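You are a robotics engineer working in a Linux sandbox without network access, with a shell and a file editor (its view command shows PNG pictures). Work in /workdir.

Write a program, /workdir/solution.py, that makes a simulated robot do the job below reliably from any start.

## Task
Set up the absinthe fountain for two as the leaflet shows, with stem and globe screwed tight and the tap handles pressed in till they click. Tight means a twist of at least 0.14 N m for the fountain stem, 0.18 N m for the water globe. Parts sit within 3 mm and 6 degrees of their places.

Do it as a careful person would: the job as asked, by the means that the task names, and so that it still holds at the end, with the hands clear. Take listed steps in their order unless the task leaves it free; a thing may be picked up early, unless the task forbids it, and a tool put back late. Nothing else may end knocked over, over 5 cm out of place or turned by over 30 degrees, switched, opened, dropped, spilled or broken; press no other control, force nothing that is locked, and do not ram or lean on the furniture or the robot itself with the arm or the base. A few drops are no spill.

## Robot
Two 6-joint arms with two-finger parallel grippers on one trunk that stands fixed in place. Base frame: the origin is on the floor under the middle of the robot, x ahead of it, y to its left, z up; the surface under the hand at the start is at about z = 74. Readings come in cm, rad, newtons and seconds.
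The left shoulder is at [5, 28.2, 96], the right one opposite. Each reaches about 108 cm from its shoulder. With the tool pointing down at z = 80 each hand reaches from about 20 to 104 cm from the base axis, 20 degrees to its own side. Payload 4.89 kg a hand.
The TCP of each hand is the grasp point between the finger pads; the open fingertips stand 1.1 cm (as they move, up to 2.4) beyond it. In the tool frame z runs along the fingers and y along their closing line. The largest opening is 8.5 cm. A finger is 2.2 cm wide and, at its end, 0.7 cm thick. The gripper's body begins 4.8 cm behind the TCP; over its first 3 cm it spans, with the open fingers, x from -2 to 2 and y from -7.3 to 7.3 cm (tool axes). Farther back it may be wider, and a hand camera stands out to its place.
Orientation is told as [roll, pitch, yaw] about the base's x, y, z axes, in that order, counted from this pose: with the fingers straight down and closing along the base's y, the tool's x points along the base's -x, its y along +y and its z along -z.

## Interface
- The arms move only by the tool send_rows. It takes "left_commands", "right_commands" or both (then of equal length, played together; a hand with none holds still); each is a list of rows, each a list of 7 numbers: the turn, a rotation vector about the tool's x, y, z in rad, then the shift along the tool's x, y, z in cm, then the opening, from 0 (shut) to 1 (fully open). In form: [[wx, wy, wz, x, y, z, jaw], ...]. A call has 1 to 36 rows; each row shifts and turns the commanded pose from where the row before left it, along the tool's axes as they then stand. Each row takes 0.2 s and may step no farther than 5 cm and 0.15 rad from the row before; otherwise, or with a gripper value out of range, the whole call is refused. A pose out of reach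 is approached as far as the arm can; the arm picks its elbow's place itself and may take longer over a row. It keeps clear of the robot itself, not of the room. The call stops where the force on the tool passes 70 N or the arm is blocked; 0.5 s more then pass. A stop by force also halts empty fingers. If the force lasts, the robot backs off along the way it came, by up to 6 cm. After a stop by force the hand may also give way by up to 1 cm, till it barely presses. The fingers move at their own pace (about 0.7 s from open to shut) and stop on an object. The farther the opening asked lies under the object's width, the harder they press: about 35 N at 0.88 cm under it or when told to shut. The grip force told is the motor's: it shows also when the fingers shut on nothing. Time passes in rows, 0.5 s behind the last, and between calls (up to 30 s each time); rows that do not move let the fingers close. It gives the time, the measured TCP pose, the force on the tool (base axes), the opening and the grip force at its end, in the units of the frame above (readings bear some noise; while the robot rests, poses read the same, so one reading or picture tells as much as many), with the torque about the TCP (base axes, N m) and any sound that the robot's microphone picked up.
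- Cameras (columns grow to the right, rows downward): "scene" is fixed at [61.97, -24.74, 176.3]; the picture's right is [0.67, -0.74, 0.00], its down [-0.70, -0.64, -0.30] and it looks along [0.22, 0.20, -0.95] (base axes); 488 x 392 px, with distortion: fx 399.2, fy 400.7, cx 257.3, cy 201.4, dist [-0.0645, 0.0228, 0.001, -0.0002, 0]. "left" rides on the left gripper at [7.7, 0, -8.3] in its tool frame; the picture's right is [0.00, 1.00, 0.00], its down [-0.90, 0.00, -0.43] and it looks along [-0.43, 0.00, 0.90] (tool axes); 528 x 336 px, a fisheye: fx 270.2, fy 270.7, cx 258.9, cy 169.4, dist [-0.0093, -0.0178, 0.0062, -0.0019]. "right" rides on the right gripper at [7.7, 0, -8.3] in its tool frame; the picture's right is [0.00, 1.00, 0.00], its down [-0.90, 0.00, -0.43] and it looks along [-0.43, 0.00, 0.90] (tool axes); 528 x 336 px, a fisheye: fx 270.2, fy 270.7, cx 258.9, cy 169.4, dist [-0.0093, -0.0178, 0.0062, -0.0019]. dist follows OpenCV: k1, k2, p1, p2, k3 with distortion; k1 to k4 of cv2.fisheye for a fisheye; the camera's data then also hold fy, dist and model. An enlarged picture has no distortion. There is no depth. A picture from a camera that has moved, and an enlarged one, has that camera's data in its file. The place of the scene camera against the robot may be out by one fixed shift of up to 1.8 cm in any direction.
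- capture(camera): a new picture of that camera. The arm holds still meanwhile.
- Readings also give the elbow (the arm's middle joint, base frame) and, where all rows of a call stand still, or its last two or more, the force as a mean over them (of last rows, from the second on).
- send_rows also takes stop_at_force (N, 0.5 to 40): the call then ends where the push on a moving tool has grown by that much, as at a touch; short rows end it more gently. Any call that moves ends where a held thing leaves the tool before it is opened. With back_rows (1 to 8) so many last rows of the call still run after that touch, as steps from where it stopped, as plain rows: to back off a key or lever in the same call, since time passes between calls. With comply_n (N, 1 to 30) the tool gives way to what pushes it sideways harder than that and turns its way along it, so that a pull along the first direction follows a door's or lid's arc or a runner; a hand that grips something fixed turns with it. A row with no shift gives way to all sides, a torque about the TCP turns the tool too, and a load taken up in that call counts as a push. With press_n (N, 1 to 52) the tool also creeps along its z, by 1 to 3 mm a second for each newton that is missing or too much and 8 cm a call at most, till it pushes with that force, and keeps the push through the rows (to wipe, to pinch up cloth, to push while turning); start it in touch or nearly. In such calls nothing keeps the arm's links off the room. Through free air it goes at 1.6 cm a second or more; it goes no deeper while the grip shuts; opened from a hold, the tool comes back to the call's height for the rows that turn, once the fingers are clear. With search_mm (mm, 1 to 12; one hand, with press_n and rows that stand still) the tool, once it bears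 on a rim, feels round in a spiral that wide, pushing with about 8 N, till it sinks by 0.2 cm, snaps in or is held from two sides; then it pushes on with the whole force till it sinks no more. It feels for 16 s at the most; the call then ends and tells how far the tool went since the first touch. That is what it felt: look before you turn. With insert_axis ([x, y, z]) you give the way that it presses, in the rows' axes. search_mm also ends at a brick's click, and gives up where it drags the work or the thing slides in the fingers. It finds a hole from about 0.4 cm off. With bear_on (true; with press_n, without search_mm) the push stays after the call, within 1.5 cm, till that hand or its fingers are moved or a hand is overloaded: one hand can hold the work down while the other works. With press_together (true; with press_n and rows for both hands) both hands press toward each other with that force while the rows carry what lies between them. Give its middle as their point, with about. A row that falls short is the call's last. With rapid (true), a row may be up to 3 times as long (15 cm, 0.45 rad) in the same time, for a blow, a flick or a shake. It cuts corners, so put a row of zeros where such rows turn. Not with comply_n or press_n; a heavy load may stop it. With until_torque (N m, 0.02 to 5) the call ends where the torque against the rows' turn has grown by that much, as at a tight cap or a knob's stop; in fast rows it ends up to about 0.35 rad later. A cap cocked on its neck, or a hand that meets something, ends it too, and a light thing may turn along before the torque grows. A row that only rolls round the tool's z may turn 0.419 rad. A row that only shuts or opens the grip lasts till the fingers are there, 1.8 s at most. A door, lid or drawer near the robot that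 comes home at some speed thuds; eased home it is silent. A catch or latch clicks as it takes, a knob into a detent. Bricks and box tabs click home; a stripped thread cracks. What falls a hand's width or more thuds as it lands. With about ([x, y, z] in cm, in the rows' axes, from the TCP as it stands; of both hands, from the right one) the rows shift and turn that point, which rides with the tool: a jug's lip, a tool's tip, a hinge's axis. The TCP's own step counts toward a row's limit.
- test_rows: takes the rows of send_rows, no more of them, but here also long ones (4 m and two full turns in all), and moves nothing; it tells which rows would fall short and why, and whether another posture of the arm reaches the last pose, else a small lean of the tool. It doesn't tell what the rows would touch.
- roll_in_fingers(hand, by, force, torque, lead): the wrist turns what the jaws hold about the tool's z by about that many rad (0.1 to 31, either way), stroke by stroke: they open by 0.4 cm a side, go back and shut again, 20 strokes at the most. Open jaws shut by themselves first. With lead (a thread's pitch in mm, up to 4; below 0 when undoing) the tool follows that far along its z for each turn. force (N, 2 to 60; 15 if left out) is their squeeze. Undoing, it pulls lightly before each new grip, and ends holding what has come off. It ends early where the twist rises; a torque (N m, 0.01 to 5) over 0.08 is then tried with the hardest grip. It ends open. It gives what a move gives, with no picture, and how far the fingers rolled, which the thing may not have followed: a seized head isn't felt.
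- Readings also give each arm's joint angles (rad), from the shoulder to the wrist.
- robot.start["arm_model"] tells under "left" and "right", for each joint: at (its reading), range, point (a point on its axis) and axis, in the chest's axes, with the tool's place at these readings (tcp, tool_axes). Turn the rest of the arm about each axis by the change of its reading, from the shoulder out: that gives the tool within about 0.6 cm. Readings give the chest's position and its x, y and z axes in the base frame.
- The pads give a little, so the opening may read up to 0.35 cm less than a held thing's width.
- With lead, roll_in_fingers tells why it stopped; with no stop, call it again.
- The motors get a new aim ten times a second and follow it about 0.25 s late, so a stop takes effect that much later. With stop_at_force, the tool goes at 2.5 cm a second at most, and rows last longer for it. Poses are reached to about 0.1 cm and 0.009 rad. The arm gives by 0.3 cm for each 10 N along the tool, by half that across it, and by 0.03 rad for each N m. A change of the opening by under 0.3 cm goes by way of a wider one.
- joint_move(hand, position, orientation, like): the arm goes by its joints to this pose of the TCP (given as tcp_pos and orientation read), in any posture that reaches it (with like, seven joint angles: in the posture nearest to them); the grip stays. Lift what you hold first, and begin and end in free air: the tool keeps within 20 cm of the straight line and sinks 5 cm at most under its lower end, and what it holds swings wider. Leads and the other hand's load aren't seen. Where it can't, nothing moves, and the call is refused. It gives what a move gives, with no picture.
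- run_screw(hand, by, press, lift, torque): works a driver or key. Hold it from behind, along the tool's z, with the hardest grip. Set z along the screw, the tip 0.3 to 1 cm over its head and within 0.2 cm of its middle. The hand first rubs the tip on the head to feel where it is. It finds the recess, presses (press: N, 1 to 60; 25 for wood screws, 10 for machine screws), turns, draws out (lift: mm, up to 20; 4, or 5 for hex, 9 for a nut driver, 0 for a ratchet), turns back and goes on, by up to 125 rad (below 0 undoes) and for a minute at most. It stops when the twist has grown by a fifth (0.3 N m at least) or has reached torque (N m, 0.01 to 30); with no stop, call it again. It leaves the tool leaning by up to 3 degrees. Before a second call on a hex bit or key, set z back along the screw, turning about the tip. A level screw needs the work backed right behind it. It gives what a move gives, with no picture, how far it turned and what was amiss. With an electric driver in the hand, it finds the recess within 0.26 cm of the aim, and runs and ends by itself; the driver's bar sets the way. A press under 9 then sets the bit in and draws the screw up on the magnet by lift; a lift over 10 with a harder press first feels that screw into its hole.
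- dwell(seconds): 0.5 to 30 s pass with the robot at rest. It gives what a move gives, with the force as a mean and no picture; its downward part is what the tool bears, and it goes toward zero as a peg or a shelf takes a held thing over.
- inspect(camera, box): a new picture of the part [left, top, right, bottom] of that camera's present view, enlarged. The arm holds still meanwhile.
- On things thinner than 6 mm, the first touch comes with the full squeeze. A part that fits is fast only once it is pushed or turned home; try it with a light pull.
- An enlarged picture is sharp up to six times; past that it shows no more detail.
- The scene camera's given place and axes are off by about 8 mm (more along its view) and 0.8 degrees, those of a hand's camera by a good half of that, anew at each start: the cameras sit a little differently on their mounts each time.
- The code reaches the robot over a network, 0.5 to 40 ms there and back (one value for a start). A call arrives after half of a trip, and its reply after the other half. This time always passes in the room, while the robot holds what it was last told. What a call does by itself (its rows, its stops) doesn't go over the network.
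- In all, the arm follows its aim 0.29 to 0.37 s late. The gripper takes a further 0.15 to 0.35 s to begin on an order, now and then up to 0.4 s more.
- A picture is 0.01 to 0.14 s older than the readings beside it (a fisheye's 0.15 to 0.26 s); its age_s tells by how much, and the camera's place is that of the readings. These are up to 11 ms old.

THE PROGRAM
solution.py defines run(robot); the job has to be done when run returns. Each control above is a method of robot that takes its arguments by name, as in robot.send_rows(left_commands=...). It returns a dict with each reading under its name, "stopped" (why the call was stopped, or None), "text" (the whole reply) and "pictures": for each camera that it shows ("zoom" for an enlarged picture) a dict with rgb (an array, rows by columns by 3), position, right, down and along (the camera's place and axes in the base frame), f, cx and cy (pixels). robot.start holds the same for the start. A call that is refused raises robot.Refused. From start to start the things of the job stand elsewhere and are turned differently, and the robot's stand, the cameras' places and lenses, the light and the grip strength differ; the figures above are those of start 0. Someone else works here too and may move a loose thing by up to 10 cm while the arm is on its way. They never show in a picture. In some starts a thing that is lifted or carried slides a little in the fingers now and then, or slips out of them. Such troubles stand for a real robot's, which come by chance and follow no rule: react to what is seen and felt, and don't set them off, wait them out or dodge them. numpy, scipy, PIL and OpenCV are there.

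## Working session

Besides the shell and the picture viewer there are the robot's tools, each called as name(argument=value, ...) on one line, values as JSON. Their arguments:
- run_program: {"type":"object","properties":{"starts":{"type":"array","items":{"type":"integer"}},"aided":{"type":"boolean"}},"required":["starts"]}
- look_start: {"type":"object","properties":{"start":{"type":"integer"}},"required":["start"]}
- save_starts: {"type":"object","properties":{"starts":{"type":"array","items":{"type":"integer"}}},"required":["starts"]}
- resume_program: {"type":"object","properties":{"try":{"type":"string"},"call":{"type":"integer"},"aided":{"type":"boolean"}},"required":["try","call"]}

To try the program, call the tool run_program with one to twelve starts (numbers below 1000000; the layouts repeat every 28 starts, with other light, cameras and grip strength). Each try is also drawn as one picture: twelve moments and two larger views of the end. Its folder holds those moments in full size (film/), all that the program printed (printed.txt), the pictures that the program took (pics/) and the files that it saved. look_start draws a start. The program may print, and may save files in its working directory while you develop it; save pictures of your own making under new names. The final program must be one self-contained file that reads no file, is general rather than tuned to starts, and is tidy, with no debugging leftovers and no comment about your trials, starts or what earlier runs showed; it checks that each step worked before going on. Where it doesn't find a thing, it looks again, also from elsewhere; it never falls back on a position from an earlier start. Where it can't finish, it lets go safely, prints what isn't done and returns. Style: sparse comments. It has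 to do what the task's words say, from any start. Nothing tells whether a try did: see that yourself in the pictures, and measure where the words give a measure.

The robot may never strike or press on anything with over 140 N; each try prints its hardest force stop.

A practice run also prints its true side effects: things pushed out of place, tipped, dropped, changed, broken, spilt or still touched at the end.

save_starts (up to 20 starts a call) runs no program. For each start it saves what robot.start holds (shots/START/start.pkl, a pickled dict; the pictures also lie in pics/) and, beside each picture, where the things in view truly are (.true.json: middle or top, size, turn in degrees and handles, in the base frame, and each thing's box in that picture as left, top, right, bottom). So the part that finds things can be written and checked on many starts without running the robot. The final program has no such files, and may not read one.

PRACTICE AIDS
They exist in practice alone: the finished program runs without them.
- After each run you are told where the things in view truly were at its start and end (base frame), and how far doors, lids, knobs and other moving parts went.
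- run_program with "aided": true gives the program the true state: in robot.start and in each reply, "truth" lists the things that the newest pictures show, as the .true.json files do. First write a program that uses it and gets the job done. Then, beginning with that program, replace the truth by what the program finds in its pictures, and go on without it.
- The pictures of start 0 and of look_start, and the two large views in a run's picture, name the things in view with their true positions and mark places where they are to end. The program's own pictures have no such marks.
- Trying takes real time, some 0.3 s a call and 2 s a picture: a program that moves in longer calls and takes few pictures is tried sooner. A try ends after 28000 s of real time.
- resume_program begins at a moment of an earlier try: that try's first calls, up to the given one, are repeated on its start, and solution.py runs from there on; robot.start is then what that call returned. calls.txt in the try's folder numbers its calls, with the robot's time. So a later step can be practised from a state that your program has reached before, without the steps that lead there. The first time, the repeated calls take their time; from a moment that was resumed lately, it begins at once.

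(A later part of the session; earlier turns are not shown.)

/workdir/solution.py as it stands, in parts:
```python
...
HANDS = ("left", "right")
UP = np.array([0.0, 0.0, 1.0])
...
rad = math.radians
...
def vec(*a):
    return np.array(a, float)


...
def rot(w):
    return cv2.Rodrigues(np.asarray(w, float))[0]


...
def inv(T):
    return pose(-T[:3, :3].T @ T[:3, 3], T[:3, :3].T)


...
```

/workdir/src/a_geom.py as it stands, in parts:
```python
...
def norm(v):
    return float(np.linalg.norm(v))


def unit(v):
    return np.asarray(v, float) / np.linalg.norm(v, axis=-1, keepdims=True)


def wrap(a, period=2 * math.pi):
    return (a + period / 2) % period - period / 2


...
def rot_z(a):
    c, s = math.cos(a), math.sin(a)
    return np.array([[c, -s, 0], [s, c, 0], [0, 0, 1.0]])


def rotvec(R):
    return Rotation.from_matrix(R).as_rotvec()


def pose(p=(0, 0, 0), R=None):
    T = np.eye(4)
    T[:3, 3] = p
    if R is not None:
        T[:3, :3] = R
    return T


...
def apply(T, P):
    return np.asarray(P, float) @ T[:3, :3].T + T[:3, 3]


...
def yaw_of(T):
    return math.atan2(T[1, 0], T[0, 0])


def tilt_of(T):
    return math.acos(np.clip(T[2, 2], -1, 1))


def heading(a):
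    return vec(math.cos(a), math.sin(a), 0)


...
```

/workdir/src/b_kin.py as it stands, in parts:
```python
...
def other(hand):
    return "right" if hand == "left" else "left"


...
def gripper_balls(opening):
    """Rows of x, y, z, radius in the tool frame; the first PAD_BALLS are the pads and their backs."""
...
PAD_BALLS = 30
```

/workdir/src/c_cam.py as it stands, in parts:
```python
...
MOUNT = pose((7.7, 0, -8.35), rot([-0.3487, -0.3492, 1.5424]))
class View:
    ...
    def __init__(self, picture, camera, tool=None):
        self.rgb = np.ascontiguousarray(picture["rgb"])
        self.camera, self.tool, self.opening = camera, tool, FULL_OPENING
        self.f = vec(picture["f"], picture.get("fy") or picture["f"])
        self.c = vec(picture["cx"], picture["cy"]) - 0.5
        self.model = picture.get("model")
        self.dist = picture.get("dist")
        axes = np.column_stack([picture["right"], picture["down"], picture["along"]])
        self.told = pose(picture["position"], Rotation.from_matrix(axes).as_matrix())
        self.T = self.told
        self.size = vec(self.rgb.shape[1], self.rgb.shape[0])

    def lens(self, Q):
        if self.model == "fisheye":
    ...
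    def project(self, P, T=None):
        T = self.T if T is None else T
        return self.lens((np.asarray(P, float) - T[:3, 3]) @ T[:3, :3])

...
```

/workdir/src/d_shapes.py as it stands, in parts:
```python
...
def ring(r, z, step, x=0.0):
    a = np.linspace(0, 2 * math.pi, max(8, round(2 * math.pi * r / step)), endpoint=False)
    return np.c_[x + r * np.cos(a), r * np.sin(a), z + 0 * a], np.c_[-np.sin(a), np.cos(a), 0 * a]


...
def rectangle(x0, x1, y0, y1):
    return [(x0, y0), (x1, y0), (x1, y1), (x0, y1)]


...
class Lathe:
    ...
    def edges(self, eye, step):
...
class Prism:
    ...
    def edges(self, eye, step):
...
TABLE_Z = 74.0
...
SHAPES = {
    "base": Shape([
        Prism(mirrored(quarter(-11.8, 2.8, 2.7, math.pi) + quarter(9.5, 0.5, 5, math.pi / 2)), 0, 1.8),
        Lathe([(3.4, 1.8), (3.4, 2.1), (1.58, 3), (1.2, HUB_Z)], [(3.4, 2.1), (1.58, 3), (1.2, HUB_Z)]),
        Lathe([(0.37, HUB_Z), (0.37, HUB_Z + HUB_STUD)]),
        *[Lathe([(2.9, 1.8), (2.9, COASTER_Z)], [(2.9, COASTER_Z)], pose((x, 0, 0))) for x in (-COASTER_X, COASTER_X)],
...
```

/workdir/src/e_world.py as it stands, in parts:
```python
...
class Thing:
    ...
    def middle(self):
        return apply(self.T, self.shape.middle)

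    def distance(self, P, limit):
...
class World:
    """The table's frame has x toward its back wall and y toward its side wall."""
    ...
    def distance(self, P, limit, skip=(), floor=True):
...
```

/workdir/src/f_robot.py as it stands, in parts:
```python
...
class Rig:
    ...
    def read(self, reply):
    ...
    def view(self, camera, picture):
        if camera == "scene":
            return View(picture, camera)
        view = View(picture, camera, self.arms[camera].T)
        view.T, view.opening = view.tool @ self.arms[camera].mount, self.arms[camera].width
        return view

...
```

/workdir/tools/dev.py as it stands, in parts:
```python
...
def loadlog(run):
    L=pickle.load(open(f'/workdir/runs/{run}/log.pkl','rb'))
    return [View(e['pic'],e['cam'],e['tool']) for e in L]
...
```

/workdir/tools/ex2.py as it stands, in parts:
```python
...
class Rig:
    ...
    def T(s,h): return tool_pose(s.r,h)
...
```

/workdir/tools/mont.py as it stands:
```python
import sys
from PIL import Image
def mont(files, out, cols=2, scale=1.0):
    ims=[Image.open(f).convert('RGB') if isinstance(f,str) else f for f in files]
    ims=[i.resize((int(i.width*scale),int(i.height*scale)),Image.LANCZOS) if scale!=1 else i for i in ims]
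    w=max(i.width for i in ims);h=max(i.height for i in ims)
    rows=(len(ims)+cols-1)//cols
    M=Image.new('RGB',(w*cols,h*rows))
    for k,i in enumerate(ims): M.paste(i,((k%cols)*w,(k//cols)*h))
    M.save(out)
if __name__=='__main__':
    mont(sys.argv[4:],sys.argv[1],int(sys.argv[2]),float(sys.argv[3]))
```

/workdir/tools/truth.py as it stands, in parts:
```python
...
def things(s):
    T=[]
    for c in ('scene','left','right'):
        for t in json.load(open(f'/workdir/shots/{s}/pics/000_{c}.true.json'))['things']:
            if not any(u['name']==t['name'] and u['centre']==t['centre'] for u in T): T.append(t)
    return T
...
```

View /workdir/view/a.png

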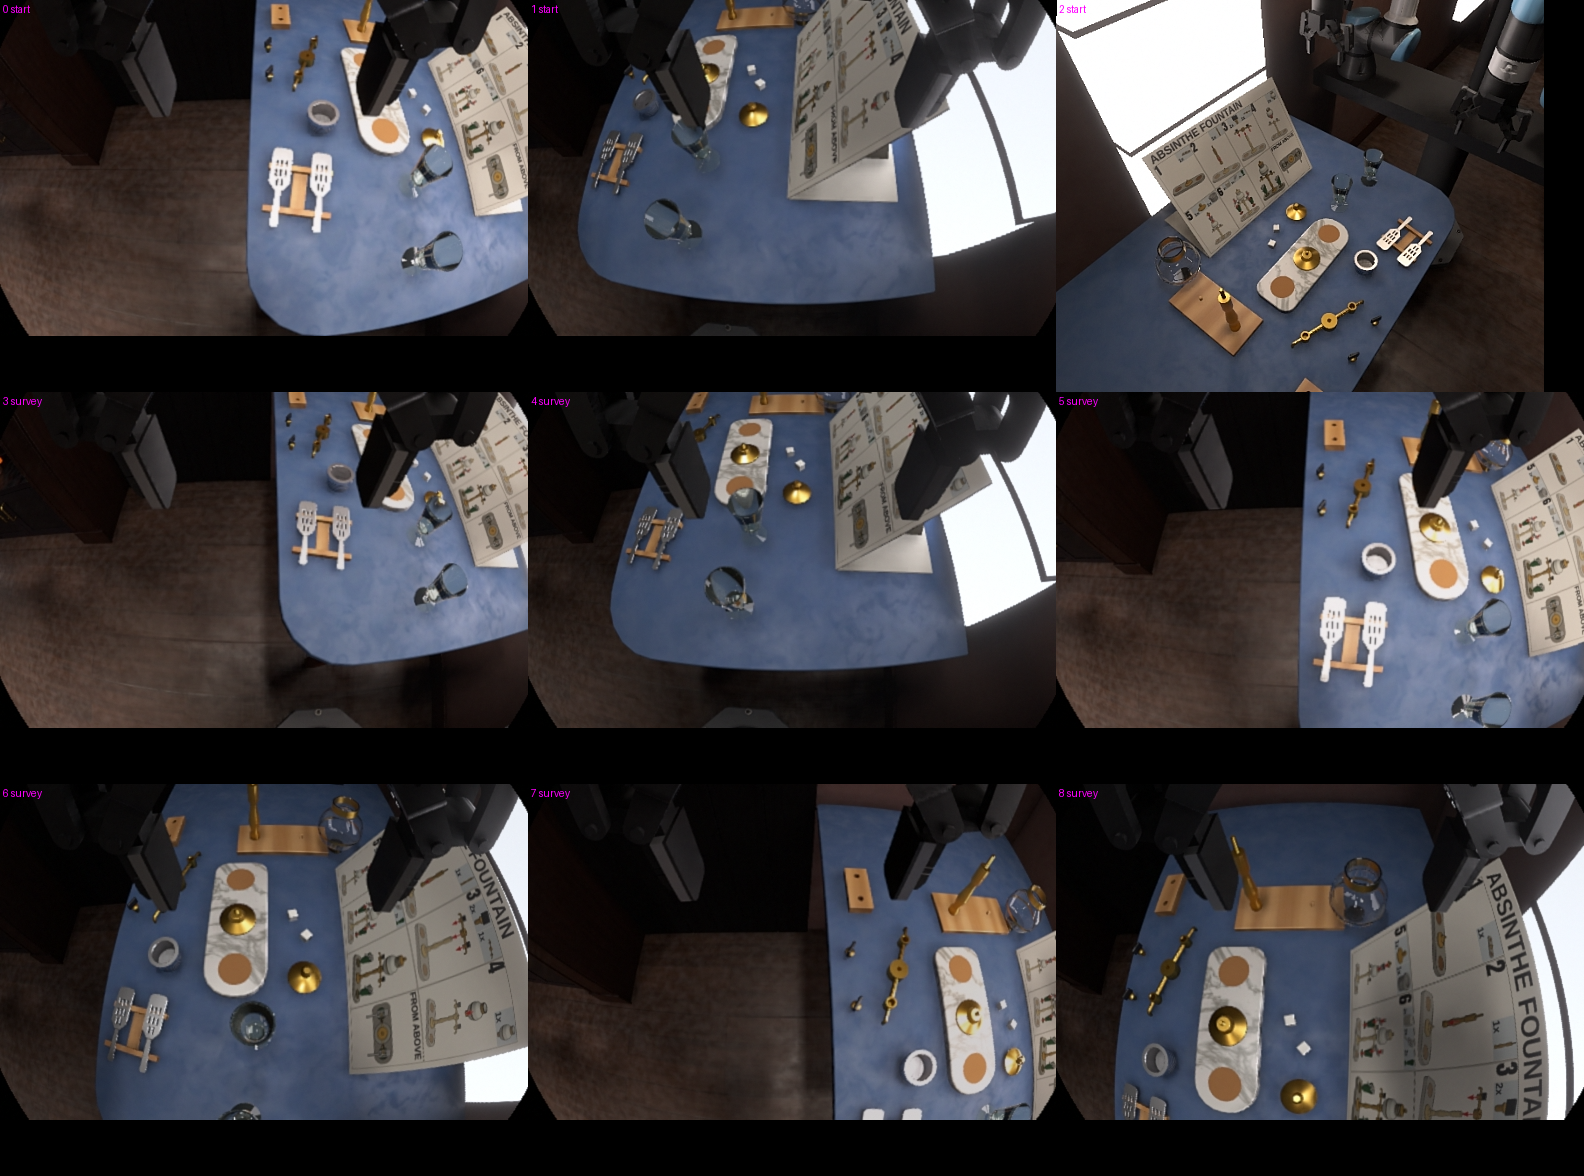

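```bash
cd /workdir && python3 - <<'E'
s=open('src/c_cam.py').read()
s=s.replace("""        self.size = vec(self.rgb.shape[1], self.rgb.shape[0])
""","""        self.size = vec(self.rgb.shape[1], self.rgb.shape[0])
        self.others, self.layers = None, {}
""")
s+='''
    def scale(self, P):
        """Pixels to the cm at a point."""
        return self.f[0] / norm(P - self.T[:3, 3])

    def layer(self, make, *args):
        if (make, args) not in self.layers:
            self.layers[make, args] = make(self, *args)
        return self.layers[make, args]

    def pixels(self, uv):
        """Flat pixel numbers, and whether the room shows there."""
        u, v = (np.clip(uv[..., k] + 0.5, 0, self.size[k] - 1).astype(np.int32) for k in (0, 1))
        at = v * self.rgb.shape[1] + u
        return at, self.layer(open_sight).ravel()[at]


def open_sight(view):
    """False where the robot's own bulk or the picture's rim hides the room."""
    mask = np.ones(view.rgb.shape[:2], np.uint8)
    balls = [] if view.others is None else list(zip(*view.others))
    if view.tool is not None:
        own = gripper_balls(view.opening)[:-8]
        own = np.vstack([own, [(0, 0, -6.7, 1.85)]])
        groups = [own[k:k + PAD_BALLS // 2] for k in (0, PAD_BALLS // 2)] + [b[None] for b in own[PAD_BALLS:]]
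        balls += [(apply(view.tool, g[:, :3]), g[:, 3] + (0.12 if len(g) > 1 else 0.4)) for g in groups]
    around = ring(1, 0, 0.4)[0] @ view.T[:3, :3].T
    for centres, radii in balls:
        centres = np.atleast_2d(centres)
        if (unit(centres - view.T[:3, 3]) @ view.T[:3, 2]).min() > 0.3:
            rim = view.project((centres[:, None] + np.reshape(radii, (-1, 1, 1)) * around).reshape(-1, 3))
            cv2.fillConvexPoly(mask, cv2.convexHull(rim.round().astype(np.int32)), 0)
    if view.model == "fisheye":
        y, x = np.indices(mask.shape)
        mask[np.hypot(x - view.c[0], y - view.c[1]) > view.f[0]] = 0
    mask[:2] = mask[-2:] = mask[:, :2] = mask[:, -2:] = 0
    return mask.astype(bool)


def smooth(view, blur):
    return cv2.GaussianBlur(np.log(view.rgb.astype(np.float32) + 25), (0, 0), blur)


def blueness(view):
    L = view.layer(smooth, 1.0)
    return L[..., 2] - L[..., 0]


def table_blue(view):
    L, blue = view.layer(smooth, 1.0), view.layer(blueness)
    return (blue > 0.2) & (L[..., 1] - L[..., 0] < 0.62 * blue)


def slopes(view):
    """Strength and direction of the edges."""
    L = view.layer(smooth, 1.0)
    gx, gy = cv2.Sobel(L, -1, 1, 0) / 8, cv2.Sobel(L, -1, 0, 1) / 8
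    c, s = (gx * gx - gy * gy).mean(2), 2 * (gx * gy).mean(2)
    return np.hypot(c, s) ** 0.5, np.arctan2(s, c) / 2


def edge_maps(view, slop):
    """For eight directions: how clearly such an edge passes within slop pixels, less the clutter there."""
    strength, angle = slopes(view)
    y, x = np.indices(strength.shape, np.float32)
    dx, dy = np.cos(angle), np.sin(angle)
    beside = np.maximum(*(cv2.remap(strength, x + k * dx, y + k * dy, cv2.INTER_LINEAR) for k in (-1, 1)))
    crest = np.clip((strength - 0.008) / 0.04, 0, 1) * (strength >= 0.97 * beside)
    disc = cv2.getStructuringElement(cv2.MORPH_ELLIPSE, (2 * slop + 1,) * 2)
    maps = np.stack([cv2.GaussianBlur(cv2.dilate(crest * np.maximum(np.cos(2 * angle - k * math.pi / 4), 0) ** 2, disc),
                                      (0, 0), 0.5 + 0.3 * slop) for k in range(8)], -1)
    return (100 * (maps - 0.6 * maps.mean(-1, keepdims=True))).astype(np.int8).reshape(-1, 8)


def bare_table(view):
    """Pixels that plainly show the table."""
    bare = view.layer(table_blue) & (slopes(view)[0] < 0.035)
    return cv2.erode(bare.astype(np.uint8), np.ones((3, 3), np.uint8)).astype(bool).ravel()
'''
open('src/c_cam.py','w').write(s)
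E
cat > /tmp/t1.py <<'E'
exec(open('/workdir/tools/dev.py').read())
ims=[]
for run,ks in (('007_start4',(5,8)),('007_start10',(5,6)),('007_start17',(2,7))):
  V=loadlog(run)
  for k in ks:
    v=V[k]
    if v.tool is not None: v.T=v.tool@MOUNT
    a=v.rgb.copy(); m=v.layer(open_sight); b=v.layer(bare_table).reshape(m.shape)
    a[~m]=a[~m]//2+np.uint8([100,0,0]); a[b&m]=a[b&m]//2+np.uint8([0,90,0])
    ims.append(Image.fromarray(a[::-1,::-1].copy()))
    tb=v.layer(table_blue)&m; print(np.percentile(v.layer(blueness)[tb],[5,50,95]),np.percentile(slopes(v)[0][tb],[50,80,90]))
mont(ims,'/workdir/view/a.png',3)
E
python3 /tmp/t1.py
```

```text
[0.219 0.29  0.381] [0.009 0.018 0.03 ]
[0.26  0.357 0.399] [0.007 0.015 0.033]
[0.271 0.393 0.475] [0.008 0.019 0.04 ]
[0.243 0.336 0.421] [0.009 0.019 0.034]
[0.219 0.28  0.321] [0.008 0.016 0.026]
[0.217 0.293 0.356] [0.007 0.014 0.02 ]
```

View /workdir/view/a.png

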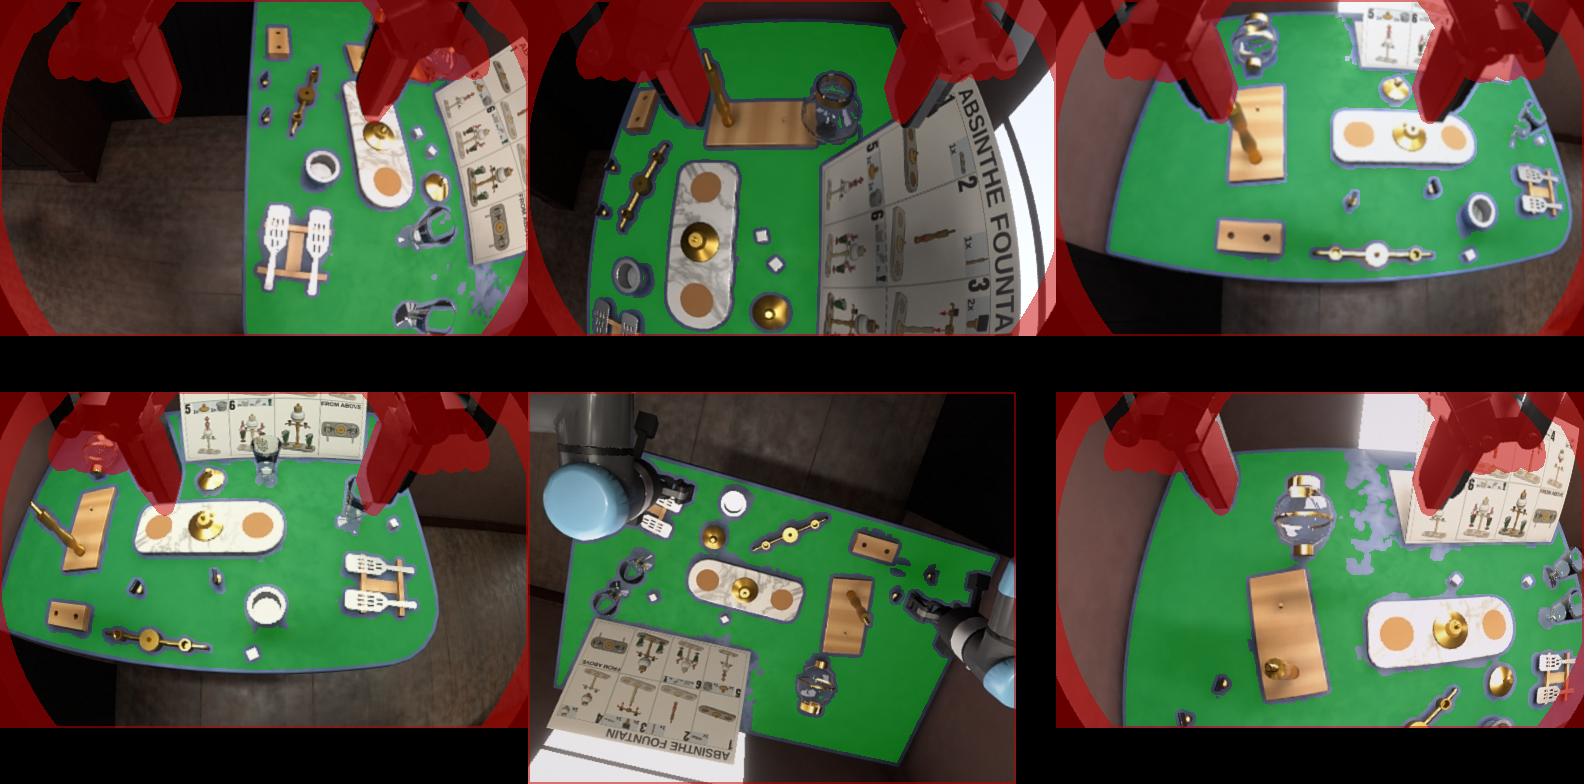

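```bash
cd /workdir && sed -i 's/return (blue > 0.2) \& (L/return (blue > 0.14) \& (L/' src/c_cam.py && cat > src/g_vision.py <<'E'


# ---------------------------------------------------------------- finding things and measuring their poses

def find_table(views):
    origin, side = vec(-30, -120), 240
    grid = np.dstack([*(np.indices((side, side)) + origin[:, None, None]), np.full((side, side), TABLE_Z)])
    blue, seen = np.zeros((2, side, side))
    for view in views:
        at, shows = view.pixels(view.project(grid))
        shows &= (grid - view.T[:3, 3]) @ view.T[:3, 2] > 5
        seen += shows
        blue += shows & view.layer(table_blue).ravel()[at]
    votes = np.where(blue > 0.3 * seen, 1, -0.3 * (seen > 0)).astype(np.float32)
    best = -np.inf, None
    for yaw in np.radians(np.arange(-130, 50)):
        R, c = rot_z(yaw)[:2, :2], vec(side, side) / 2
        M = np.c_[R[::-1, ::-1], c - R[::-1, ::-1] @ c]
        upright = cv2.warpAffine(votes, M, (side, side), flags=cv2.INTER_LINEAR | cv2.WARP_INVERSE_MAP)
        score = cv2.GaussianBlur(cv2.blur(upright, tuple(int(n) + 1 for n in TABLE_SIZE[::-1])), (0, 0), 1)
        if score.max() > best[0]:
            p = R @ (np.unravel_index(score.argmax(), score.shape) - c) + c + origin
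            best = score.max(), pose((*p, TABLE_Z), rot_z(yaw))
    return best[1] if best[0] > 0.35 else None


def resting(shape, tilt=(0, 0, 0), z=TABLE_Z):
    """The shape tilted and set down at height z, with its middle over the origin."""
    R = rot(tilt)
    return pose((*-(R @ shape.middle)[:2], z - (shape.skin @ R[2]).min()), R)


def sketch(shape, key):
    if key not in shape.sketches:
        azimuth, rise = key % 24 * math.pi / 12, (key // 24 - 5.5) * math.pi / 12
        P, D = shape.edges(shape.middle + 45 * (math.cos(rise) * heading(azimuth) + math.sin(rise) * UP))
        pick = np.linspace(0, len(P) - 1, 56).astype(int)
        shape.sketches[key] = np.stack([P[pick], P[pick] + 0.1 * D[pick]]).reshape(-1, 3).astype(np.float32)
    return shape.sketches[key]


def edge_score(views, shape, R, p, slop):
    """How well the pictures' edges agree with the shape at each of many poses."""
    total, count = np.zeros(len(p)), np.full(len(p), 30.0)
    for view in views:
        eye = np.einsum("nji,nj->ni", R, view.T[:3, 3] - p) - shape.middle
        rise = np.clip(np.arcsin(unit(eye)[:, 2]) * 12 / math.pi + 6, 0, 11).astype(int)
        keys, which = np.unique(np.round(np.arctan2(eye[:, 1], eye[:, 0]) * 12 / math.pi).astype(int) % 24 + 24 * rise,
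                                return_inverse=True)
        sketches = np.array([sketch(shape, k) for k in keys])
        maps = view.layer(edge_maps, int(np.clip(round(slop * view.scale(p.mean(0))), 1, 12)))
        for k in range(0, len(p), 1500):
            part, C = slice(k, k + 1500), view.T[:3, :3]
            Q = sketches[which[part]] @ (R[part].transpose(0, 2, 1) @ C) + ((p[part] - view.T[:3, 3]) @ C)[:, None]
            uv, ahead = np.split(view.lens(Q), 2, 1)
            at, shows = view.pixels(uv)
            across = np.round(np.arctan2((uv - ahead)[..., 0], (ahead - uv)[..., 1]) * 8 / math.pi).astype(int) % 8
            total[part] += (maps[at, across] * shows).sum(1)
            count[part] += shows.sum(1)
    return total / count / 70


def covered(views, P, slop):
    """False where a picture shows bare table through the point."""
    through = np.zeros(len(P), int)
    for view in views:
        at, shows = view.pixels(view.project(P))
        through += shows & view.layer(bare_table, int(slop * view.scale(P.mean(0))))[at]
    return through <= (len(views) > 5)


def candidates(world, views, kind, rest, cells, step, count, yaws=None, skip=()):
    """The likeliest poses of a shape that rests over one of the cells, with their scores."""
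    shape = SHAPES[kind]
    skin = apply(rest, shape.skin)
    upright = tilt_of(rest) < 0.01
    span = 2 * math.pi / (max(shape.turns, 1) if upright else 1)
    reach = np.hypot(skin[:, 0], skin[:, 1]).max()
    if yaws is None:
        yaws = [0.0] if upright and not shape.turns else np.arange(0, span, min(1.2 * step / reach, 0.4))
    if not shape.clear:
        cells = cells[covered(views, cells + apply(rest, shape.middle), step)]
    p, R = np.repeat(cells, len(yaws), 0), np.tile([rot_z(a) for a in yaws], (len(cells), 1, 1))
    probes = skin[spread(skin, 14)]
    misses = np.zeros(len(p))
    for k, point in enumerate(probes):
        if len(p):
            misses = misses + ~covered(views, p + R @ point, 0.4 * step)
            keep = misses <= (1 + 0.3 * k if shape.clear else 0.15 * k + 0.6)
            p, R, misses = p[keep], R[keep], misses[keep]
    if len(p):
        P = (p[:, None] + np.vstack([probes, apply(rest, shape.middle)]) @ R.transpose(0, 2, 1)).reshape(-1, 3)
        keep = world.distance(P, np.full(len(P), 0.1), skip, floor=False).reshape(len(p), -1).min(1) > -0.1 - step / 2
        p, R = p[keep], R[keep]
    if not len(p):
        return []
    origin, R = p + R @ rest[:3, 3], R @ rest[:3, :3]
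    score = edge_score(views, shape, R, origin, 0.6 * step)
    found = []
    while len(found) < count and score.max() > 0.05:
        k = score.argmax()
        found.append((score[k], pose(origin[k], R[k])))
        alike = np.einsum("nij,ij->n", R, R[k]) > (1 if shape.turns < 2 and len(yaws) > 1 else -9)
        score[(np.linalg.norm(p - p[k], axis=1) < 0.4 * reach + 2 * step) & alike] = 0
    return found


def spread(P, count):
    """The numbers of some points that lie far apart."""
    chosen, far = [], np.linalg.norm(P - P.mean(0), axis=1)
    for _ in range(count):
        chosen.append(far.argmax())
        gap = np.linalg.norm(P - P[chosen[-1]], axis=1)
        far = np.minimum(far, gap) if len(chosen) > 1 else gap
    return chosen


def table_cells(world, step, centre=None, reach=0.0):
    P = apply(world.table, np.mgrid[-36:36:step, -54:54:step, 0:1].reshape(3, -1).T) * [1, 1, 0]
    return P if centre is None else P[np.linalg.norm(P[:, :2] - centre[:2], axis=1) < reach]


def outline(world, view, thing):
    """The thing's edge points that this picture shows, in the thing's frame."""
    eye = view.T[:3, 3]
    step = max(0.5 * thing.shape.step, 3 / view.scale(thing.middle()))
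    P, D = thing.shape.edges(apply(inv(thing.T), eye), step)
    W = apply(thing.T, P)
    shows = view.pixels(view.project(W))[1] & ((W - eye) @ view.T[:3, 2] > 1)
    P, D, W = P[shows], D[shows], W[shows]
    way = unit(eye - thing.middle())
    for blocker in world.things:
        ahead = (blocker.middle() - thing.middle()) @ way
        aside = norm(blocker.middle() - thing.middle() - max(ahead, 0) * way)
        if blocker is not thing and not blocker.shape.clear and aside < blocker.shape.radius + thing.shape.radius and len(W):
            ways = np.arange(max(0.25, ahead - blocker.shape.radius - thing.shape.radius),
                             ahead + blocker.shape.radius + thing.shape.radius, 0.25 + 0.03 * blocker.shape.radius)
            probes = (W[:, None] + unit(eye - W)[:, None] * ways[:, None]).reshape(-1, 3)
            shows = (blocker.distance(probes, 0.05).reshape(len(W), -1) > 0).all(1)
            P, D, W = P[shows], D[shows], W[shows]
    return P, D


def match_edges(view, P, D, width):
    """For edge points: the way to the picture's edge in cm, how sure that is, and its gradient by the point."""
    Q = (P - view.T[:3, 3]) @ view.T[:3, :3]
    uv = view.lens(Q)
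    J = np.stack([view.lens(Q + 0.01 * e) - uv for e in np.eye(3)], -1) / 0.01
    t = np.einsum("nij,nj->ni", J, D @ view.T[:3, :3])
    scale = view.scale(P.mean(0))
    facing = np.linalg.norm(t, axis=1) > 0.15 * scale
    t = unit(t + 1e-9)
    n = t[:, ::-1] * [1, -1]
    sigma = max(width * scale, 1.0)
    blur = 0.8 * 2 ** int(np.clip(math.log2(sigma / 2.2), 0, 3))
    half = math.ceil(2.5 * sigma / blur) + 2
    offsets, sides = np.arange(-half, half + 1) * blur, vec(-2, 0, 2) * blur
    at = uv[:, None, None] + t[:, None, None] * sides[:, None, None] + n[:, None, None] * offsets[:, None]
    at = at.reshape(len(P), -1, 2).astype(np.float32)
    L = cv2.remap(view.layer(smooth, blur), at, None, cv2.INTER_LINEAR, borderMode=cv2.BORDER_REPLICATE)
    L = L.reshape(len(P), 3, -1, 3)
    across = np.linalg.norm((L[:, :, 2:] - L[:, :, :-2]).mean(1), axis=-1) / 3.46
    lengthwise = np.linalg.norm(L[:, 2, 1:-1] - L[:, 0, 1:-1], axis=-1) / 6.93
    a, b, c = across[:, :-2], across[:, 1:-1], across[:, 2:]
    d = offsets[2:-2] + blur * 0.5 * (a - c) / np.minimum(a - 2 * b + c, -1e-6)
    clear = np.maximum(b - 1.5 * lengthwise[:, 1:-1] - 0.006, 0) * ((b >= a) & (b >= c))
    clear = clear / (clear + 0.025)
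    k = np.arange(len(P)), (clear * np.exp(-0.5 * np.minimum((d / sigma) ** 2, 50))).argmax(1)
    sure = clear[k] * facing * view.pixels(uv)[1]
    return np.where(sure > 0, d[k], 0) / scale, sure, np.einsum("ni,nij->nj", n, J) / scale, Q, sigma / scale


def narrowing(widest, finest=0.035):
    return [*np.geomspace(widest, finest, 2 + int(2.2 * math.log(widest / finest))), finest]


def edge_terms(view, thing, edges, width):
    """Weighted misses of a thing's edges, with their gradients by the camera's and the thing's small moves."""
    P = apply(thing.T, edges[0])
    miss, sure, g, Q, width = match_edges(view, P, edges[1] @ thing.T[:3, :3].T, width)
    noise = math.hypot(0.6 * width, 0.0015 * norm(thing.middle() - view.T[:3, 3]))
    weight = np.sqrt(sure / (1 + (miss / (1.2 * width)) ** 2) * min(1, 30 / len(P)))[:, None] / noise
    support = (sure * np.exp(-0.5 * (miss / (1.5 * width)) ** 2)).sum()
    return weight[:, 0] * miss, -weight * np.c_[g, np.cross(Q, g)], weight * (g @ view.T[:3, :3].T), P, support


def fit(world, views, thing, freedom, widest, frame=None):
    """Moves the thing onto its edges. freedom: how far it may shift and turn along and about the frame's axes.
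    Returns the share of its edges that the pictures bear out."""
    frame = pose(thing.middle()) if frame is None else frame
    start, x, share = thing.T, np.zeros(6), 0.0
    for k, width in enumerate(narrowing(widest)):
        if k in (0, 3):
            seen = [(view, edges) for view in views for edges in [outline(world, view, thing)] if len(edges[0]) > 5]
        A = np.diag(1 / np.square(freedom))
        b, support, count = -A @ x, 0.0, 10
        for view, edges in seen:
            miss, _, g, P, borne = edge_terms(view, thing, edges, width)
            J = np.c_[g @ frame[:3, :3], np.cross(P - frame[:3, 3], g) @ frame[:3, :3]]
            A, b, support, count = A + J.T @ J, b + J.T @ miss, support + borne, count + len(P)
        x, share = x + np.linalg.solve(A, b), support / count
        thing.T = frame @ pose(x[:3], rot(x[3:])) @ inv(frame) @ start
    return share


FLAT = vec(3, 3, 0.02, 0.002, 0.002, 0.5)


def calibrate(world, views, things, widest):
    """Fits the hand cameras' mounts, the scene camera's pose and the things' places to each other."""
    cameras = sorted({view.camera for view in views})
    spans = [vec(1.5, 1.5, 1.5, 0.02, 0.02, 0.02) if c == "scene" else vec(0.6, 0.6, 0.8, 0.012, 0.012, 0.012)
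             for c in cameras]
    freedom = np.concatenate(spans + [FLAT] * len(things))
    x, starts = np.zeros(len(freedom)), [thing.T for thing in things]
    for k, view in enumerate(next(v for v in views if v.camera == c) for c in cameras):
        D = inv(view.told) @ view.T if view.tool is None else inv(MOUNT) @ world.arms[view.camera].mount
        x[6 * k:6 * k + 6] = *D[:3, 3], *rotvec(D[:3, :3])
    for k, width in enumerate(np.repeat(narrowing(widest), 2)):
        if k in (0, 6):
            seen = [(view, j, edges) for view in views for j, thing in enumerate(things)
                    for edges in [outline(world, view, thing)] if len(edges[0]) > 5]
        A = np.diag(1 / freedom ** 2)
        b = -A @ x
        for view, j, edges in seen:
            miss, by_camera, g, P, _ = edge_terms(view, things[j], edges, width)
            J = np.c_[by_camera, g, np.cross(P - things[j].T[:3, 3], g)]
            columns = np.r_[6 * cameras.index(view.camera) + np.arange(6), 6 * (len(cameras) + j) + np.arange(6)]
            A[np.ix_(columns, columns)] += J.T @ J
            b[columns] += J.T @ miss
        x = x + np.linalg.solve(A, b)
        moves = [pose(part[:3], rot(part[3:])) for part in x.reshape(-1, 6)]
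        for view in views:
            D = moves[cameras.index(view.camera)]
            if view.tool is None:
                view.T = view.told @ D
            else:
                world.arms[view.camera].mount = MOUNT @ D
                view.T = view.tool @ MOUNT @ D
        for thing, T, D in zip(things, starts, moves[len(cameras):]):
            thing.T = pose(T[:3, 3] + D[:3, 3], D[:3, :3] @ T[:3, :3])
E
python3 - <<'E'
s=open('/workdir/src/c_cam.py').read()
s=s.replace('''def bare_table(view):
    """Pixels that plainly show the table."""
    bare = view.layer(table_blue) & (slopes(view)[0] < 0.035)
    return cv2.erode(bare.astype(np.uint8), np.ones((3, 3), np.uint8)).astype(bool).ravel()''','''def bare_table(view, slop):
    """Pixels that plainly show the table, and nothing else within slop pixels."""
    bare = view.layer(table_blue) & (view.layer(slopes)[0] < 0.035)
    return cv2.erode(bare.astype(np.uint8), np.ones((2 * slop + 1,) * 2, np.uint8)).astype(bool).ravel()''')
s=s.replace("strength, angle = slopes(view)","strength, angle = view.layer(slopes)")
open('/workdir/src/c_cam.py','w').write(s)
E
cat >> tools/dev.py <<'E'
import time
KIND={'fountain base':'base','fountain stem':'stem','tap crossbar':'bar','tap handle':'handle','water globe':'globe','ice basket':'basket','fountain lid':'lid','absinthe glass':'glass','slotted spoon':'spoon','sugar cube':'sugar','peg board':'board','drying block':'drying block','spoon rest':'spoon rest','leaflet':'leaflet'}
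def overlay(world,v,things=None,scale=1,flip=True,crop=None):
    im=Image.fromarray(v.rgb).resize((int(v.size[0]*scale),int(v.size[1]*scale)),Image.BICUBIC); d=ImageDraw.Draw(im)
    for t in (world.things if things is None else things):
        P,_=outline(world,v,t)
        for u in (v.project(apply(t.T,P))+0.5)*scale: d.rectangle([u[0]-.5,u[1]-.5,u[0]+.5,u[1]+.5],fill=(255,0,255))
    if crop is not None:
        uv=(v.project(apply(crop.T,crop.shape.skin))+.5)*scale; c=(uv.min(0)+uv.max(0))/2; h=0.62*np.ptp(uv,axis=0).max()
        im=im.crop([*(c-h),*(c+h)]).resize((400,400),Image.BICUBIC)
    return im.rotate(180) if flip and v.T[2,1]>0 else im
def err(s,t):
    from truth import things
    c=[u for u in things(s) if KIND[u['name']]==t.kind]
    if not c: return None
    u=min(c,key=lambda u:norm(u['centre']-t.middle()))
    dy=math.degrees(wrap(yaw_of(t.T)-rad(u['yaw']),2*math.pi/t.shape.turns)) if t.shape.turns else 0
    return np.r_[t.middle()-u['centre'],dy]
E
cat > /tmp/t1.py <<'E'
exec(open('/workdir/tools/dev.py').read())
ims=[]
for s in (4,10,11,17):
  V=loadlog(f'007_start{s}')
  for v in V:
    if v.tool is not None: v.T=v.tool@MOUNT
  w=World(); t=time.time()
  H=[v for v in V if v.tool is not None]
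  w.table=find_table(V); print(s,w.table[:2,3],math.degrees(yaw_of(w.table)),time.time()-t)
  for kind,step,yaws in (('leaflet',2,yaw_of(w.table)+np.radians(np.arange(-120,-59,5))),('base',1.2,None)):
    t=time.time()
    C=candidates(w,H,kind,resting(SHAPES[kind]),table_cells(w,step),step,3,yaws)
    print(kind,[(round(a,2),T[:2,3],round(math.degrees(yaw_of(T)))) for a,T in C],time.time()-t)
    th=Thing(kind,C[0][1]); t=time.time(); print(fit(w,H,th,FLAT,1.0),time.time()-t,err(s,th)); w.things.append(th)
  t=time.time(); calibrate(w,H,w.things[1:],0.8); print('cal',time.time()-t,fit(w,H,th,FLAT,0.1),err(s,th),[w.arms[h].mount[:3,3] for h in HANDS])
  ims+=[overlay(w,V[k]) for k in (5,6,8)]
mont(ims,'/workdir/view/a.png',3)
E
python3 /tmp/t1.py
```

```text
4 [ 91. -16.] -90.0 0.6175146102905273
leaflet [(np.float64(0.74), array([ 77.  , -28.35]), -180), (np.float64(0.58), array([ 93.  , -28.35]), -180), (np.float64(0.51), array([ 59.  , -28.35]), -180)] 1.513922929763794
0.6276929737464704 0.1715536117553711 [ 0.247 -0.301 -0.044 -0.004]
base [(np.float64(0.77), array([82.6, -7.6]), 178), (np.float64(0.74), array([83.8, -7.6]), 0), (np.float64(0.5), array([106.6, -20.8]), -92)] 3.2900874614715576
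0.5887333635691779 0.3196291923522949 [ 0.069  0.144 -0.039 -0.088]
cal 0.4357120990753174 0.6940556989530705 [-0.324 -0.22  -0.039 -0.039] [array([ 7.978, -0.156, -8.406]), array([ 7.396,  0.169, -8.252])]
10 [92.  6.] 0.0 0.34468770027160645
leaflet [(np.float64(0.72), array([102.35, -16.  ]), -90), (np.float64(0.44), array([76.387,  5.159]), -85), (np.float64(0.43), array([100.497,  10.324]), -80)] 0.8211367130279541
0.43823656455418186 0.13190770149230957 None
base [(np.float64(0.66), array([83.6, -2.4]), -87), (np.float64(0.57), array([83.6, -1.2]), 95), (np.float64(0.39), array([88.4, 27.6]), 6)] 1.7053329944610596
0.5671129185248432 0.30729246139526367 [ 0.096 -0.075  0.048 -0.117]
cal 0.4401109218597412 0.6735251962587516 [-0.245 -0.103  0.049  0.155] [array([ 7.442, -0.175, -8.19 ]), array([ 7.856,  0.175, -8.031])]
11 [89.478 10.617] -46.0 0.3405873775482178
leaflet [(np.float64(0.65), array([ 77.336, -18.328]), -131), (np.float64(0.5), array([ 62.949, -32.221]), -131), (np.float64(0.46), array([80.855, 21.215]), -131)] 0.9464850425720215
0.5146396748042568 0.19072675704956055 None
base [(np.float64(0.75), array([78.434,  9.961]), -137), (np.float64(0.59), array([79.297, 10.795]), 50), (np.float64(0.4), array([103.319,  25.652]), 128)] 2.243976593017578
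0.4380416792575411 0.31651973724365234 [ 0.161 -0.25  -0.01  -0.432]
cal 0.6292788982391357 0.6907648402743727 [-0.236 -0.026 -0.011  0.037] [array([ 7.919,  0.159, -9.055]), array([ 7.602, -0.167, -8.39 ])]
17 [92. 11.] 0.0 0.5161893367767334
leaflet [(np.float64(0.68), array([102.387, -11.841]), -85), (np.float64(0.51), array([102.35, -25.  ]), -90), (np.float64(0.5), array([100.35,   3.  ]), -90)] 1.0163040161132812
0.47321496345356523 0.14372920989990234 None
base [(np.float64(0.71), array([83.6,  2.6]), -92), (np.float64(0.24), array([ 57.2, -43. ]), 156), (np.float64(0.23), array([ 58.4, -43. ]), -26)] 1.6188993453979492
0.5640742781001432 0.31746387481689453 [ 0.034 -0.186  0.038 -0.38 ]
cal 0.463104248046875 0.6721273362940641 [-0.126 -0.236  0.038  0.072] [array([ 7.846, -0.02 , -8.329]), array([ 7.541,  0.022, -8.336])]
```

View /workdir/view/a.png

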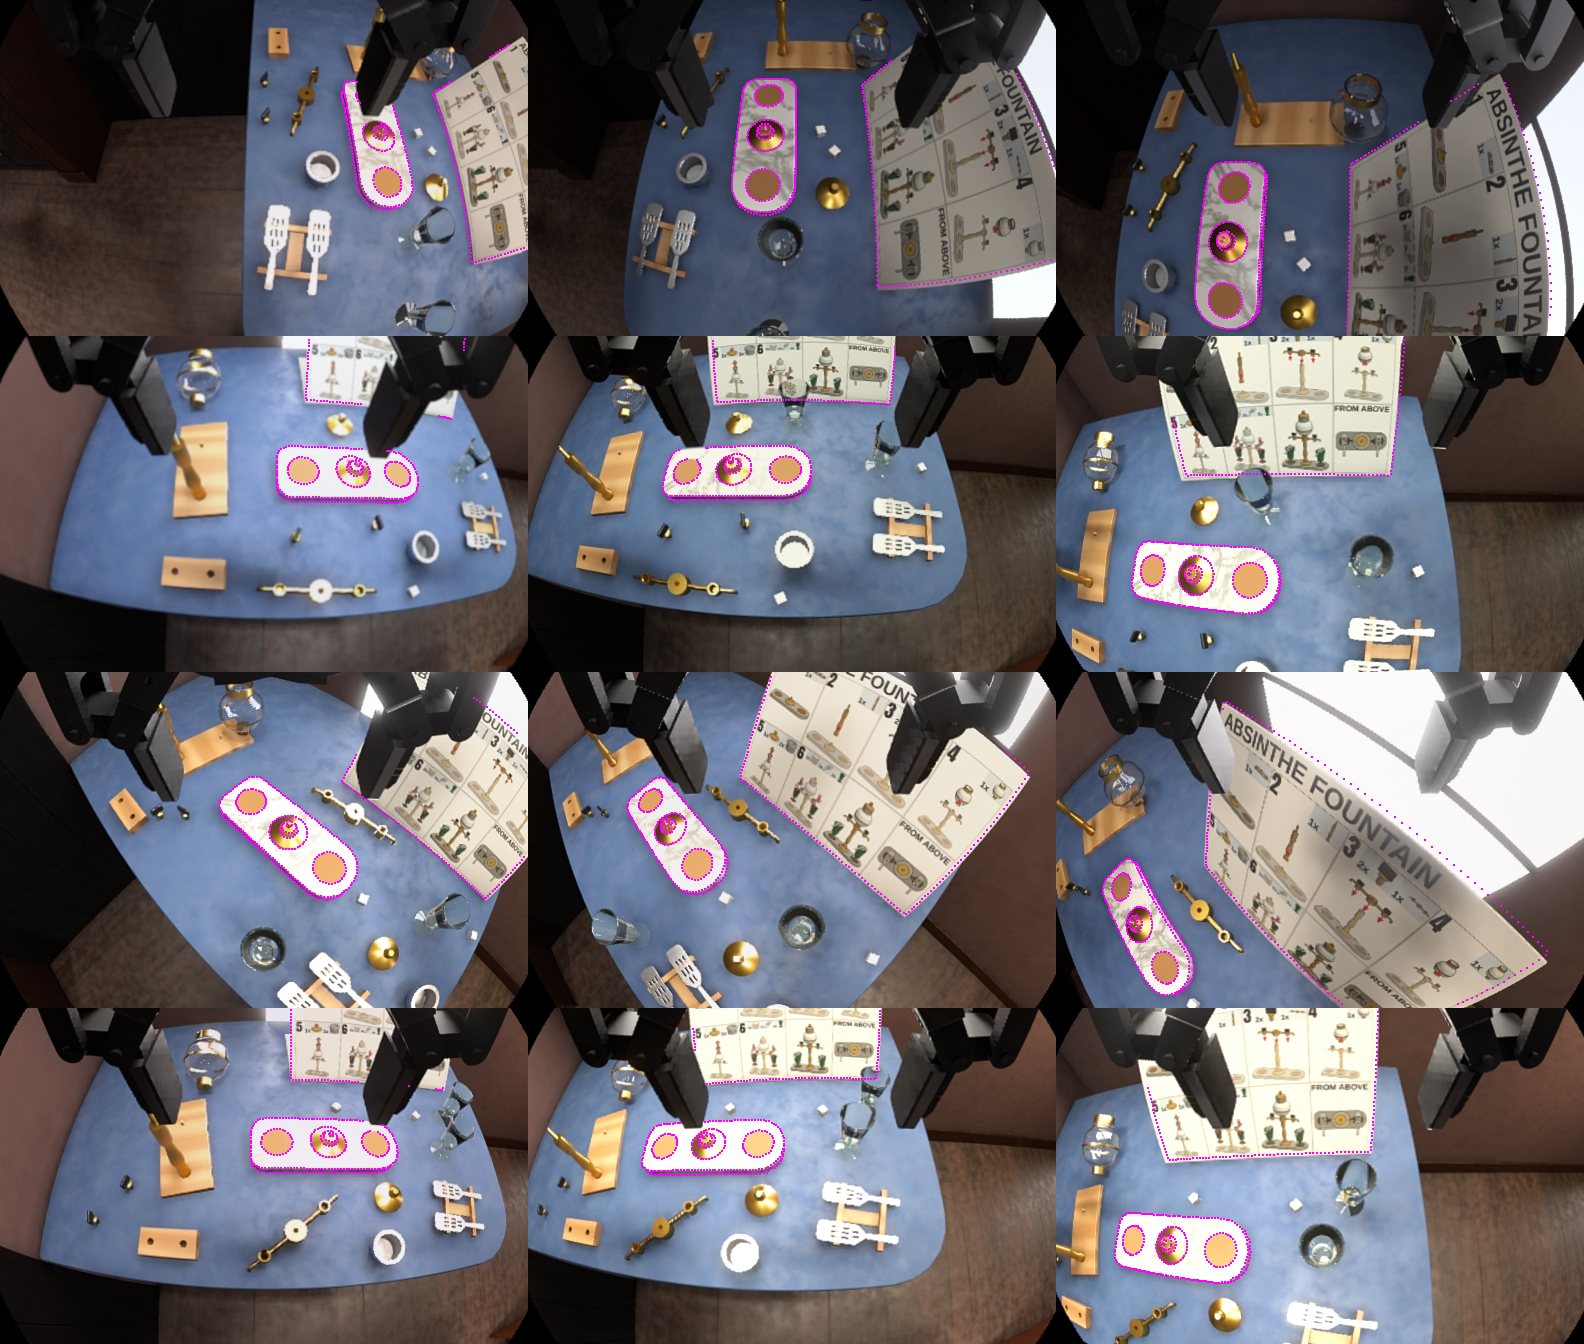

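```bash
cd /workdir && cat > /tmp/t1.py <<'E'
exec(open('/workdir/tools/dev.py').read())
ims=[]
for s in (4,10,11,17):
  V=loadlog(f'007_start{s}')
  for v in V:
    if v.tool is not None: v.T=v.tool@MOUNT
  w=World(); t=time.time()
  H=[v for v in V if v.tool is not None]
  w.table=find_table(V)
  for kind,step,yaws in (('leaflet',2,yaw_of(w.table)+np.radians(np.arange(-120,-59,5))),('base',1.2,None)):
    C=candidates(w,H,kind,resting(SHAPES[kind]),table_cells(w,step),step,3,yaws)
    th=Thing(kind,C[0][1]); fit(w,H,th,FLAT,1.0); w.things.append(th)
  calibrate(w,H,w.things[1:],0.8)
  for kind,n,step,rests in (('board',1,1,[(0,74)]),('drying block',1,.7,[(0,74)]),('spoon',2,.5,[(0,75.2)]),('spoon rest',1,.7,[(0,74)]),('basket',1,.5,[(0,74)]),('lid',1,.5,[(0,74)]),('bar',1,.5,[(0,74)]),('stem',1,.5,[(0,75.2)]),('globe',1,.7,[(0,74),(0,75.2),(54,74),(71,74)]),('glass',2,.5,[(0,74)]),('sugar',2,.35,[(0,74)]),('handle',2,.35,[(0,74)])):
    t=time.time()
    C=sorted([c for a,z in rests for c in candidates(w,H,kind,resting(SHAPES[kind],(0,rad(a),0),z),table_cells(w,step),step,n+2)],key=lambda c:-c[0])[:n+2]
    t1=time.time()-t; t=time.time(); out=[]
    for sc,T in C:
        th=Thing(kind,T); q=fit(w,H,th,FLAT,0.3); out.append((q,sc,th))
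    out.sort(key=lambda o:-o[0]-o[1])
    w.things+=[o[2] for o in out[:n]]
    print(s,kind,f'{t1:.1f} {time.time()-t:.1f}',' | '.join(f"{q:.2f} {sc:.2f} {np.round(err(s,th),1) if err(s,th) is not None else ''}" for q,sc,th in out))
  ims+=[overlay(w,V[k],scale=1.5) for k in (5,8)]
mont(ims,'/workdir/view/a.png',2)
E
python3 /tmp/t1.py
```

```text
Still running in the background as job /tmp/bash_jobs.1000/cee15ef464fe (pid 1981).
```

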